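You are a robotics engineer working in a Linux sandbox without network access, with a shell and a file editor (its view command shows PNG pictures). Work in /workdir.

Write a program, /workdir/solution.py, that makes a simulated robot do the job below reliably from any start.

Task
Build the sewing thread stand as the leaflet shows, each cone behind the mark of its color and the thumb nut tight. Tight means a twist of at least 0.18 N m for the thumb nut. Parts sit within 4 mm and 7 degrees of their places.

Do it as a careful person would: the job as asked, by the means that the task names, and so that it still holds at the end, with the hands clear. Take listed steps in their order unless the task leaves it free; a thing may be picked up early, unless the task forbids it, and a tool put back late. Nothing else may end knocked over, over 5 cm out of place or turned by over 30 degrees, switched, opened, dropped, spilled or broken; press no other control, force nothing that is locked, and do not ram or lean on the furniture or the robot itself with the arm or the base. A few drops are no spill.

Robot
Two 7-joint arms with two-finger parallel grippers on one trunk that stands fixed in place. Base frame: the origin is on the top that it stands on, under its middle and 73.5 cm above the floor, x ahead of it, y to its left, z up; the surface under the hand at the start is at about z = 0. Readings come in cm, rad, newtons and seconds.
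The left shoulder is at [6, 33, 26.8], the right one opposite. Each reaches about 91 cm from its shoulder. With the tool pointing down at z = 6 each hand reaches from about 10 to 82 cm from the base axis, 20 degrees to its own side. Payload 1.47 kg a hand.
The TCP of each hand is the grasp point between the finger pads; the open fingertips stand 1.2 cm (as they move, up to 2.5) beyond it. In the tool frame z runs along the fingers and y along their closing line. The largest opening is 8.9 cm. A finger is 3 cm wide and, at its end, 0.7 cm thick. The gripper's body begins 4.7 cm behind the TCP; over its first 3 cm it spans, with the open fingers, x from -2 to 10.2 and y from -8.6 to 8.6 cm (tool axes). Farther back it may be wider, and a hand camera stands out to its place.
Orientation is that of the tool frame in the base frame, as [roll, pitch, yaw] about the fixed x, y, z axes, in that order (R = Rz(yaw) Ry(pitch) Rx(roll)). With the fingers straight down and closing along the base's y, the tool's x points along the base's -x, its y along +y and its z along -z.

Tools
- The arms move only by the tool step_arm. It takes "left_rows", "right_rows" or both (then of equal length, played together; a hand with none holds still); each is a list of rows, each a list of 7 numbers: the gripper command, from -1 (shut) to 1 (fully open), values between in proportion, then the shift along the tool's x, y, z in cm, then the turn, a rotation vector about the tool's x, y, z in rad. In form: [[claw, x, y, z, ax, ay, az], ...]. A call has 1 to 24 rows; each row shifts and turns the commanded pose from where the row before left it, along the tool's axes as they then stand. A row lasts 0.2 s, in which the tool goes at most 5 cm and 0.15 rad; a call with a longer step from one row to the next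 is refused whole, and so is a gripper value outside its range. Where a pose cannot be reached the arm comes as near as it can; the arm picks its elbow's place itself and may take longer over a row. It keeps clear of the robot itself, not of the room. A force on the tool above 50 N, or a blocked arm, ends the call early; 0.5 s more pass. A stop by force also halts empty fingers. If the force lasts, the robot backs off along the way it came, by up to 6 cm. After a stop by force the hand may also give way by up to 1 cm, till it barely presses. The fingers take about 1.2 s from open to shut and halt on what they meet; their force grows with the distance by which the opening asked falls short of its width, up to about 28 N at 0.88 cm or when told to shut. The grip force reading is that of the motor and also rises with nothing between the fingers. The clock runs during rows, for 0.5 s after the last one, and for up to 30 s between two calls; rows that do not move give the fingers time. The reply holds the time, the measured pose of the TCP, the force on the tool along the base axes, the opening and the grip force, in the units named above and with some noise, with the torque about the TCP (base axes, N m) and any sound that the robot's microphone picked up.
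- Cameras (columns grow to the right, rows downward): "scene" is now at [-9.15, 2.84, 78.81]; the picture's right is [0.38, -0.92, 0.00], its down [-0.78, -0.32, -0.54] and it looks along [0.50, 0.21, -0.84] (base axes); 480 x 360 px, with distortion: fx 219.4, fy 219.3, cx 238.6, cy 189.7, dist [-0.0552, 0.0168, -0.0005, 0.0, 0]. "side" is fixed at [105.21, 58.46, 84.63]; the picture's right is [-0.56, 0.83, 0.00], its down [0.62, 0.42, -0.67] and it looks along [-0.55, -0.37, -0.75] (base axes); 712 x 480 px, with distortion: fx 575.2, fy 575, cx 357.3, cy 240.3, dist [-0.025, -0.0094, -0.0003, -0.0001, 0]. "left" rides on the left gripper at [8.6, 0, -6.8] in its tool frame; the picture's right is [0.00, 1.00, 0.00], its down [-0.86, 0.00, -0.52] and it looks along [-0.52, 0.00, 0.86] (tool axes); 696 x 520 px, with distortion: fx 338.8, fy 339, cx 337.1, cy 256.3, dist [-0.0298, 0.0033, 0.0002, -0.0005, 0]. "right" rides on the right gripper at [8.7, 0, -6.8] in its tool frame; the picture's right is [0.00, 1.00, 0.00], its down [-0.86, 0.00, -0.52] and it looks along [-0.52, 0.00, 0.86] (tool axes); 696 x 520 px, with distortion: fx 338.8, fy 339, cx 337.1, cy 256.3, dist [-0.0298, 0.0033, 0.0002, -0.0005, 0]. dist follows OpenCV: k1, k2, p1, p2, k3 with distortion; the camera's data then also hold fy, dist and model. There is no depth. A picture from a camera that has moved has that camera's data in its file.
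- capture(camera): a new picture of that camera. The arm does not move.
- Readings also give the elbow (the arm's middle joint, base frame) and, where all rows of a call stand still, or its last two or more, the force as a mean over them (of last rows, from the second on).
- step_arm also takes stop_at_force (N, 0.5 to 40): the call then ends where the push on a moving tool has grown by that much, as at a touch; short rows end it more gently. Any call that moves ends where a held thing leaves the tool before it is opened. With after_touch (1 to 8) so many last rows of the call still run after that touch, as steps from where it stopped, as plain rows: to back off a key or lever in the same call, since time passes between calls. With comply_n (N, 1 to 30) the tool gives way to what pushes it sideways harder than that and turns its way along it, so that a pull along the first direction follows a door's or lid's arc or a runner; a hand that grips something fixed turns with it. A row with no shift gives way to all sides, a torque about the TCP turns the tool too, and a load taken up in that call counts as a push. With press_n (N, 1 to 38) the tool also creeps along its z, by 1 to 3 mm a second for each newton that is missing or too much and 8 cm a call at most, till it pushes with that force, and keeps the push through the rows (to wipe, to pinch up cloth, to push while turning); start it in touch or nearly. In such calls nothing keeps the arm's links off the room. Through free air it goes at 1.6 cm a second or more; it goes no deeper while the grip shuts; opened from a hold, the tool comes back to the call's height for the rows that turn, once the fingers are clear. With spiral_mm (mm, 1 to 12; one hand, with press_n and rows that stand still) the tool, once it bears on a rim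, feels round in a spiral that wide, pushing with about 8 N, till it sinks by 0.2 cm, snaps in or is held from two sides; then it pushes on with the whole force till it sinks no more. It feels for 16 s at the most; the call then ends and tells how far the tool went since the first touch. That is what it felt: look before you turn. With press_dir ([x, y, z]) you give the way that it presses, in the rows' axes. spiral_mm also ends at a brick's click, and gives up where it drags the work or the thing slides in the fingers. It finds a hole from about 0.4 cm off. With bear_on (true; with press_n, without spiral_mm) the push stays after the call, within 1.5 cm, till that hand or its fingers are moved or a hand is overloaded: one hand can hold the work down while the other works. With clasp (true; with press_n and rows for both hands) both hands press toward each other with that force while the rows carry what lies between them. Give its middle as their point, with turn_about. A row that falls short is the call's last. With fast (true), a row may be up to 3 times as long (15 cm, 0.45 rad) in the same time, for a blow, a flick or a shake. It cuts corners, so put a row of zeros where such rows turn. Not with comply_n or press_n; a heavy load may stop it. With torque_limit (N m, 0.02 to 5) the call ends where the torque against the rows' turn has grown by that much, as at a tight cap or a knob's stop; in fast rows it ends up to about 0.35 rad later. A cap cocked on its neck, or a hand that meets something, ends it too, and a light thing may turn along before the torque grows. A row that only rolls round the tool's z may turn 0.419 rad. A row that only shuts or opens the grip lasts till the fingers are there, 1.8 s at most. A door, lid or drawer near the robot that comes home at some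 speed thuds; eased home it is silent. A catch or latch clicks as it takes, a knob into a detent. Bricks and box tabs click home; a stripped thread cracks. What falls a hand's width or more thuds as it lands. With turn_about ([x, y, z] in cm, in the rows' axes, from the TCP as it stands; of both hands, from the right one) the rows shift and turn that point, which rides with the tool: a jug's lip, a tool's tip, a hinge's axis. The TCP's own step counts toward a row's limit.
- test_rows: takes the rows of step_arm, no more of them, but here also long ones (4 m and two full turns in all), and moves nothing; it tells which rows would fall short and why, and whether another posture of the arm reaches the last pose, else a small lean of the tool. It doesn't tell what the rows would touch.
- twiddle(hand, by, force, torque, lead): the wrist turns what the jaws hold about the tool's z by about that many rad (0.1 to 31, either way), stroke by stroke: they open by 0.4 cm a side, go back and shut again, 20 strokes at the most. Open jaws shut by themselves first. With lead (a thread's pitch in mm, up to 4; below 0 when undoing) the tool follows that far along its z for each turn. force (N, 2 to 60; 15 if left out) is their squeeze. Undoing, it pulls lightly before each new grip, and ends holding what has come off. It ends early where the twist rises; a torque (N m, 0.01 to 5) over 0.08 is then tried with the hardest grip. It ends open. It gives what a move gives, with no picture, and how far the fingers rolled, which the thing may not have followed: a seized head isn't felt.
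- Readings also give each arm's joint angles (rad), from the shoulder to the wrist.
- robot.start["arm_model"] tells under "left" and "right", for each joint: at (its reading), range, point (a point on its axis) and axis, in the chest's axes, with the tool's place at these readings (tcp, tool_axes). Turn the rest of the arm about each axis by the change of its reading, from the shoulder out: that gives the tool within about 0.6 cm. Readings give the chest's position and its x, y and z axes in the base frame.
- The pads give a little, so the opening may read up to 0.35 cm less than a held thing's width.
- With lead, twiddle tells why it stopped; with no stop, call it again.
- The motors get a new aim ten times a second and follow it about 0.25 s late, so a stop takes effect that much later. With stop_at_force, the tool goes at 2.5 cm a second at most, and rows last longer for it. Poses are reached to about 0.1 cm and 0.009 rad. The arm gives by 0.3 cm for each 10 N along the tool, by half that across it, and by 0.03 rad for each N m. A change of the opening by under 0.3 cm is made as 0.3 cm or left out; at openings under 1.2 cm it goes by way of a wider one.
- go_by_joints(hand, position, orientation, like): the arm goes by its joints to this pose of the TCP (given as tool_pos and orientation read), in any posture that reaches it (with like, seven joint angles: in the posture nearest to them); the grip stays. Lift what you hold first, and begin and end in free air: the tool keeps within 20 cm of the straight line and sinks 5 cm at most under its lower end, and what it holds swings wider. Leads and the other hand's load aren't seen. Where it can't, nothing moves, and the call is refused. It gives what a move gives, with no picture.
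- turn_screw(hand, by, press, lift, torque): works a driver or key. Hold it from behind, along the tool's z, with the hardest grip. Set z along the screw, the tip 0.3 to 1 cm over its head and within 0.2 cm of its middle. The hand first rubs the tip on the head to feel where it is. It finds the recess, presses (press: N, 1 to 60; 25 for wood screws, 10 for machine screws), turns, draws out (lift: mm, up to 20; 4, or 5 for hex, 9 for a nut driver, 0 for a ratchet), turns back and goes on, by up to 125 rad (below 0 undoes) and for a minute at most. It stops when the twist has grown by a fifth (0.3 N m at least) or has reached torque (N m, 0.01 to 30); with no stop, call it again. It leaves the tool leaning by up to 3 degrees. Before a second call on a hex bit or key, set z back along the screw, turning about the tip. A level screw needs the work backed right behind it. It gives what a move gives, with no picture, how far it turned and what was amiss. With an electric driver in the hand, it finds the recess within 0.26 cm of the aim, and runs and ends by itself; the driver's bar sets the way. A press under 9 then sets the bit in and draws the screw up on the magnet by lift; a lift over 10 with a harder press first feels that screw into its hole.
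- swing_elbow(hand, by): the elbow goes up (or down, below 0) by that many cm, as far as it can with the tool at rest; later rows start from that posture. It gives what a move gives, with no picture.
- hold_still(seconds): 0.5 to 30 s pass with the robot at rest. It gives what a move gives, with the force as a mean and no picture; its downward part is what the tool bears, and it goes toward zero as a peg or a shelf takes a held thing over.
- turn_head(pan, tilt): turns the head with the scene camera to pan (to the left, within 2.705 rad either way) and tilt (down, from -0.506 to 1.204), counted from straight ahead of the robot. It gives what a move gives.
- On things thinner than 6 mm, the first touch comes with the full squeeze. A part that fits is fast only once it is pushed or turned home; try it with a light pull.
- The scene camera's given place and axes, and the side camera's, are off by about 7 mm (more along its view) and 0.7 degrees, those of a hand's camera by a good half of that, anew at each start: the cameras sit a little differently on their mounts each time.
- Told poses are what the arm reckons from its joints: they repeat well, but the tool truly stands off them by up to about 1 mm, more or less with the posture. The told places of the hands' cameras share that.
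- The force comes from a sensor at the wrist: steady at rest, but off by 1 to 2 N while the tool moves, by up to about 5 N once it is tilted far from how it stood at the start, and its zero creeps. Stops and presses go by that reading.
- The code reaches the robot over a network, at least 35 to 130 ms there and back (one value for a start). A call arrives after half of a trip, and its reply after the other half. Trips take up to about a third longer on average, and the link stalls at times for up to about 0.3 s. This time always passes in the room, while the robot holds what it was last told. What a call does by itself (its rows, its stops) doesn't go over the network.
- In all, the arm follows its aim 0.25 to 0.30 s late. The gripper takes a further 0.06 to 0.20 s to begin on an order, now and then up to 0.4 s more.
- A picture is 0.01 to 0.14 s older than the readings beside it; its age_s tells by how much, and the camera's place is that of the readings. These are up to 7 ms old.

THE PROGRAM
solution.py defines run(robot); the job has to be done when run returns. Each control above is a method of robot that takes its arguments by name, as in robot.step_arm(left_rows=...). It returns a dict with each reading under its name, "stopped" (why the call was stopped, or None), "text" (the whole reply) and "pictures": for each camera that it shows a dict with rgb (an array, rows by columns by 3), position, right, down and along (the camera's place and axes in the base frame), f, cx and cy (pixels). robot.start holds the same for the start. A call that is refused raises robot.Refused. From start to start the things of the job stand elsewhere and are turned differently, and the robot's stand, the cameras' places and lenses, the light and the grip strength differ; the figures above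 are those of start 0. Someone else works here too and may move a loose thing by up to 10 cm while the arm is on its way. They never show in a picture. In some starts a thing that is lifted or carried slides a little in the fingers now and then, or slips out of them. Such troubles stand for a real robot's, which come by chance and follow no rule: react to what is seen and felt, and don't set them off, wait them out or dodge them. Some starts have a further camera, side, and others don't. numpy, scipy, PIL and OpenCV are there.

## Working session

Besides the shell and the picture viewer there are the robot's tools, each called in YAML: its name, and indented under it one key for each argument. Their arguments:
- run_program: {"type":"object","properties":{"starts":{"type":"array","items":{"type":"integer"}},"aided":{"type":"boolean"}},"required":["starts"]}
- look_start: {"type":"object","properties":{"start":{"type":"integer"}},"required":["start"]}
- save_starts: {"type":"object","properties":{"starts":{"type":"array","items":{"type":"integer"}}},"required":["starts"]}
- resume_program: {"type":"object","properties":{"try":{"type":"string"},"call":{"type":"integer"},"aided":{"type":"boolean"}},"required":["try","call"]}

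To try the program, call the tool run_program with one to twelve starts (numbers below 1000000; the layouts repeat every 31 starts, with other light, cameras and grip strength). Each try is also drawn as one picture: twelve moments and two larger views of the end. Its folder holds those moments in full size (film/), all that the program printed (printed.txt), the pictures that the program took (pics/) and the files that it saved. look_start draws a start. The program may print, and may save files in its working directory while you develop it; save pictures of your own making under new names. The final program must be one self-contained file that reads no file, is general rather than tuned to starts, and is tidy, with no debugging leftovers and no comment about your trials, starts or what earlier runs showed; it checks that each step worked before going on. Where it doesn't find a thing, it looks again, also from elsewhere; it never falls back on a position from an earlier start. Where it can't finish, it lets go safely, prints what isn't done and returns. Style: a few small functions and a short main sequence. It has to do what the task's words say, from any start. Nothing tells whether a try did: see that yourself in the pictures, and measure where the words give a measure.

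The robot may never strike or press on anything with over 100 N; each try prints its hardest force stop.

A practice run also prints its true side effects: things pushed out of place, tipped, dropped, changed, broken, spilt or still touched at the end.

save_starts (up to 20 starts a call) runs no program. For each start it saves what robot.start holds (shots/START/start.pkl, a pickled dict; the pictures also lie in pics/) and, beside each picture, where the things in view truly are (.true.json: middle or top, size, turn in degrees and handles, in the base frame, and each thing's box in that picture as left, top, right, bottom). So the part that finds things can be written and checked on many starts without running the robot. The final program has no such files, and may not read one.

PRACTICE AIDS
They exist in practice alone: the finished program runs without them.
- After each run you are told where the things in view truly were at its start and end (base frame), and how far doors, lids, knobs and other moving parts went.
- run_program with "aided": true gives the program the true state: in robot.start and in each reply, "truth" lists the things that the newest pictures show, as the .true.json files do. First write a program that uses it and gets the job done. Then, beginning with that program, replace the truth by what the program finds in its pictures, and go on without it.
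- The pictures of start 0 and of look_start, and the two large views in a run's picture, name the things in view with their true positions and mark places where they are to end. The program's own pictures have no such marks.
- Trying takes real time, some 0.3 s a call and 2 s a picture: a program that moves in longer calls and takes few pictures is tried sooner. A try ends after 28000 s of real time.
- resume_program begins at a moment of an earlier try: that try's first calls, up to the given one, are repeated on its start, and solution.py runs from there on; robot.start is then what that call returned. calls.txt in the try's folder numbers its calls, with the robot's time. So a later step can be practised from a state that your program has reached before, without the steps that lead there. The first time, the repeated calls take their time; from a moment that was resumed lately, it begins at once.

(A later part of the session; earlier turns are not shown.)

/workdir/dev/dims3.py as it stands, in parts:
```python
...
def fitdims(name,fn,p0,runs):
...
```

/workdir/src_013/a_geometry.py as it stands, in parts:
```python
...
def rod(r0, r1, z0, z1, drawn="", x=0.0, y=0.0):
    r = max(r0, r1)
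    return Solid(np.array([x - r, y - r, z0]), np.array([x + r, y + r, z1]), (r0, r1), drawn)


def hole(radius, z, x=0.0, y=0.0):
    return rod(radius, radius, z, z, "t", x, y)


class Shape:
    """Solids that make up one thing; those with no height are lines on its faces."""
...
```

View /workdir/pics/z.png

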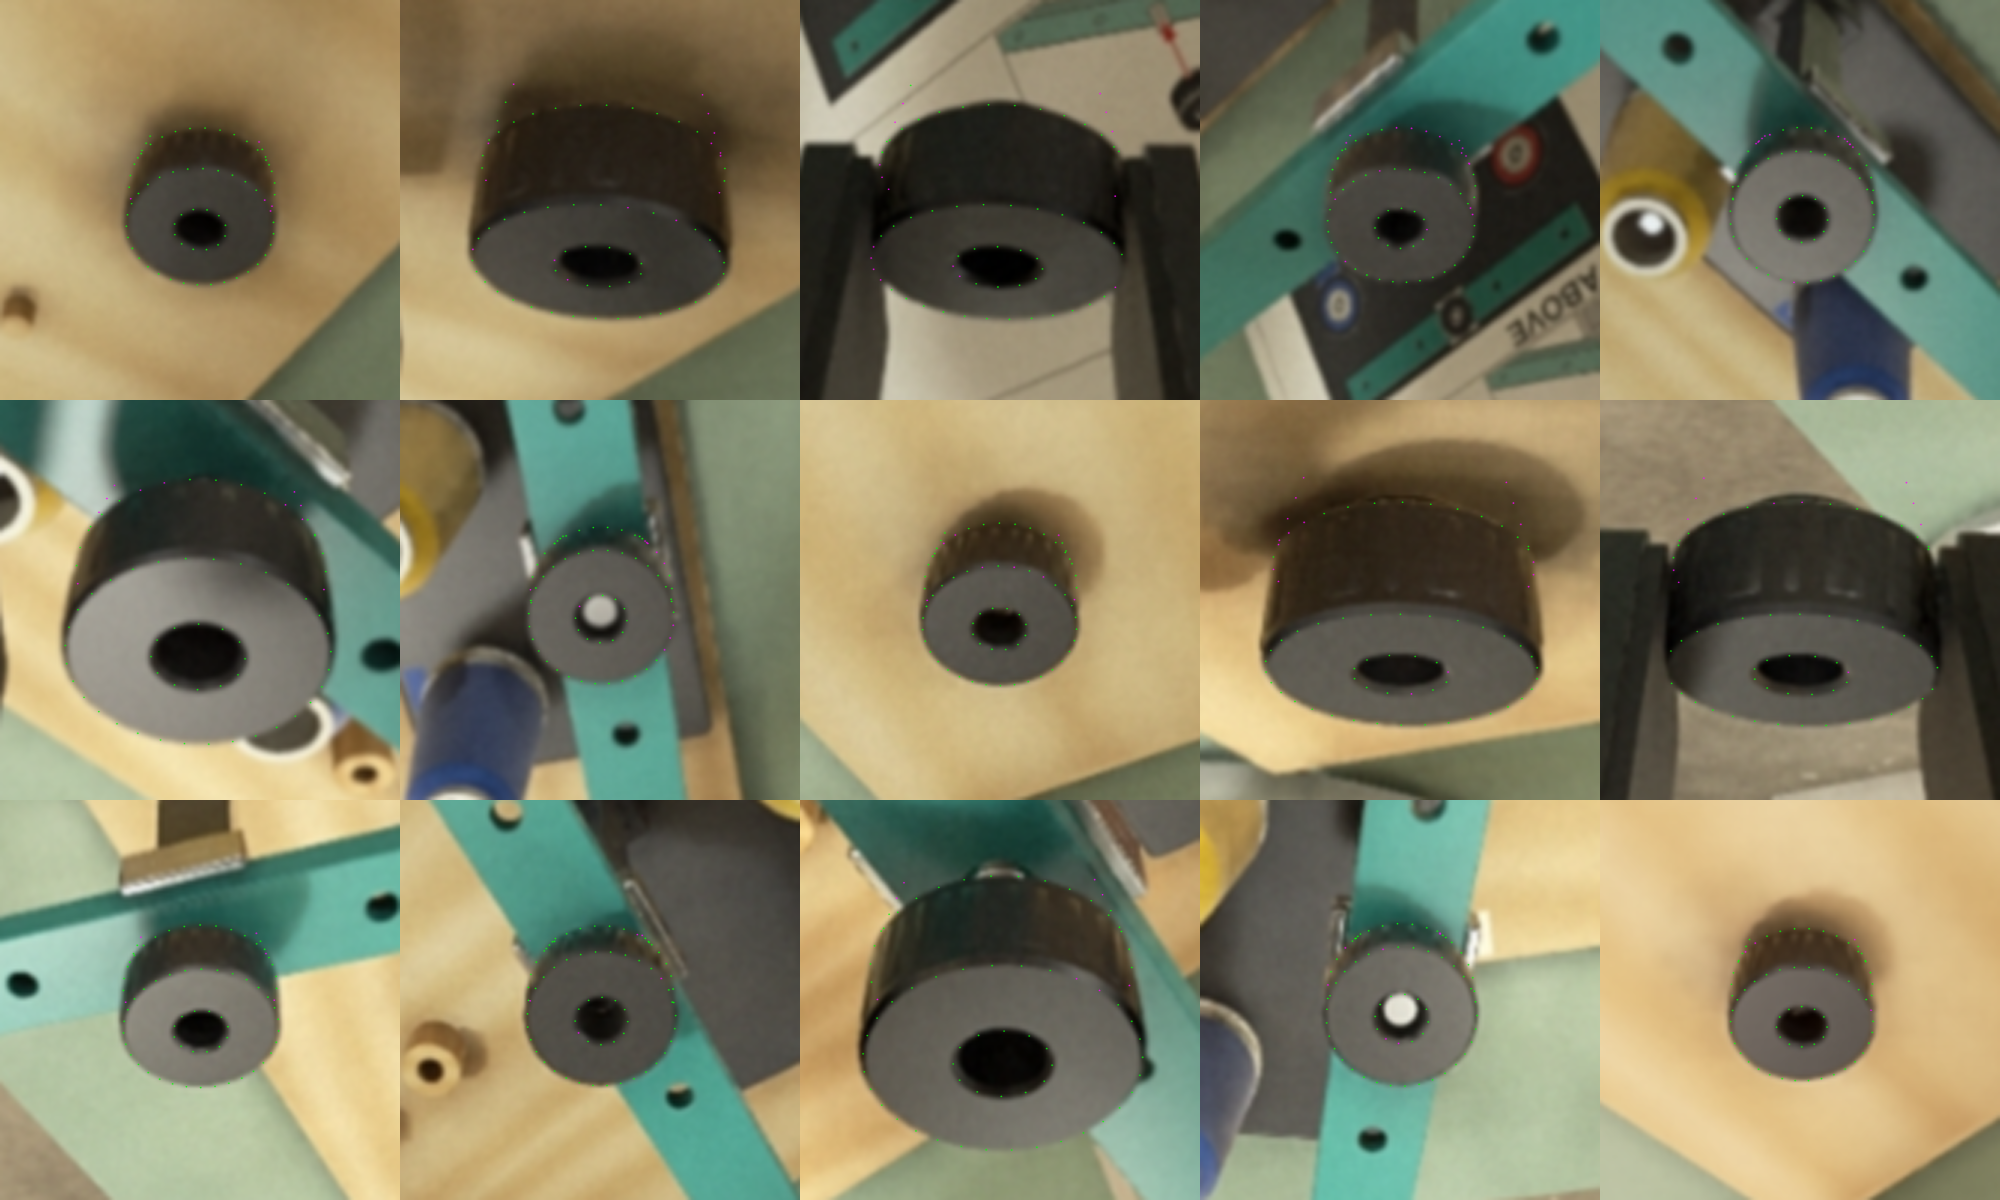

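```bash
cd /workdir && sed -i '/^fitdims(/d' dev/dims3.py && cat >> dev/dims3.py <<'E'
def holder(fr,fz,r1,r2,tz,hr,fb): return Shape(rod(fb,fr,0,fz,"bt"),rod(r1,r1,fz,1.8,"s"),rod(r1,r2,1.8,tz,"ts"),hole(hr,tz))
fitdims('holder',holder,dict(fr=2.2,fz=.42,r1=1.25,r2=.95,tz=3.25,hr=.485,fb=2.2),['013_start%d'%s for s in (4,6,7,16)])
E
OMP_NUM_THREADS=1 python dev/dims3.py
```

```text
holder 45 {'fr': 2.239, 'fz': 0.128, 'r1': 1.271, 'r2': 0.961, 'tz': 3.084, 'hr': 0.499, 'fb': 2.245} med 0.16 sup [0.84, 0.99, 0.74, 0.87, 0.76, 0.86, 0.83, 0.93, 0.8, 0.79, 0.82, 0.83, 0.9, 0.82, 0.86, 0.82, 0.88, 0.94, 0.81, 0.85, 0.81, 0.94, 0.83, 0.88, 0.76, 0.77, 0.91, 0.81, 0.81, 0.84, 0.92, 0.84, 0.91, 0.84, 0.95, 0.84, 0.9, 0.74, 0.97, 0.86, 0.79, 0.76, 0.96, 0.75, 0.81]
mean off [-0.01  0.02  0.02  0.    0.    0.  ]
```

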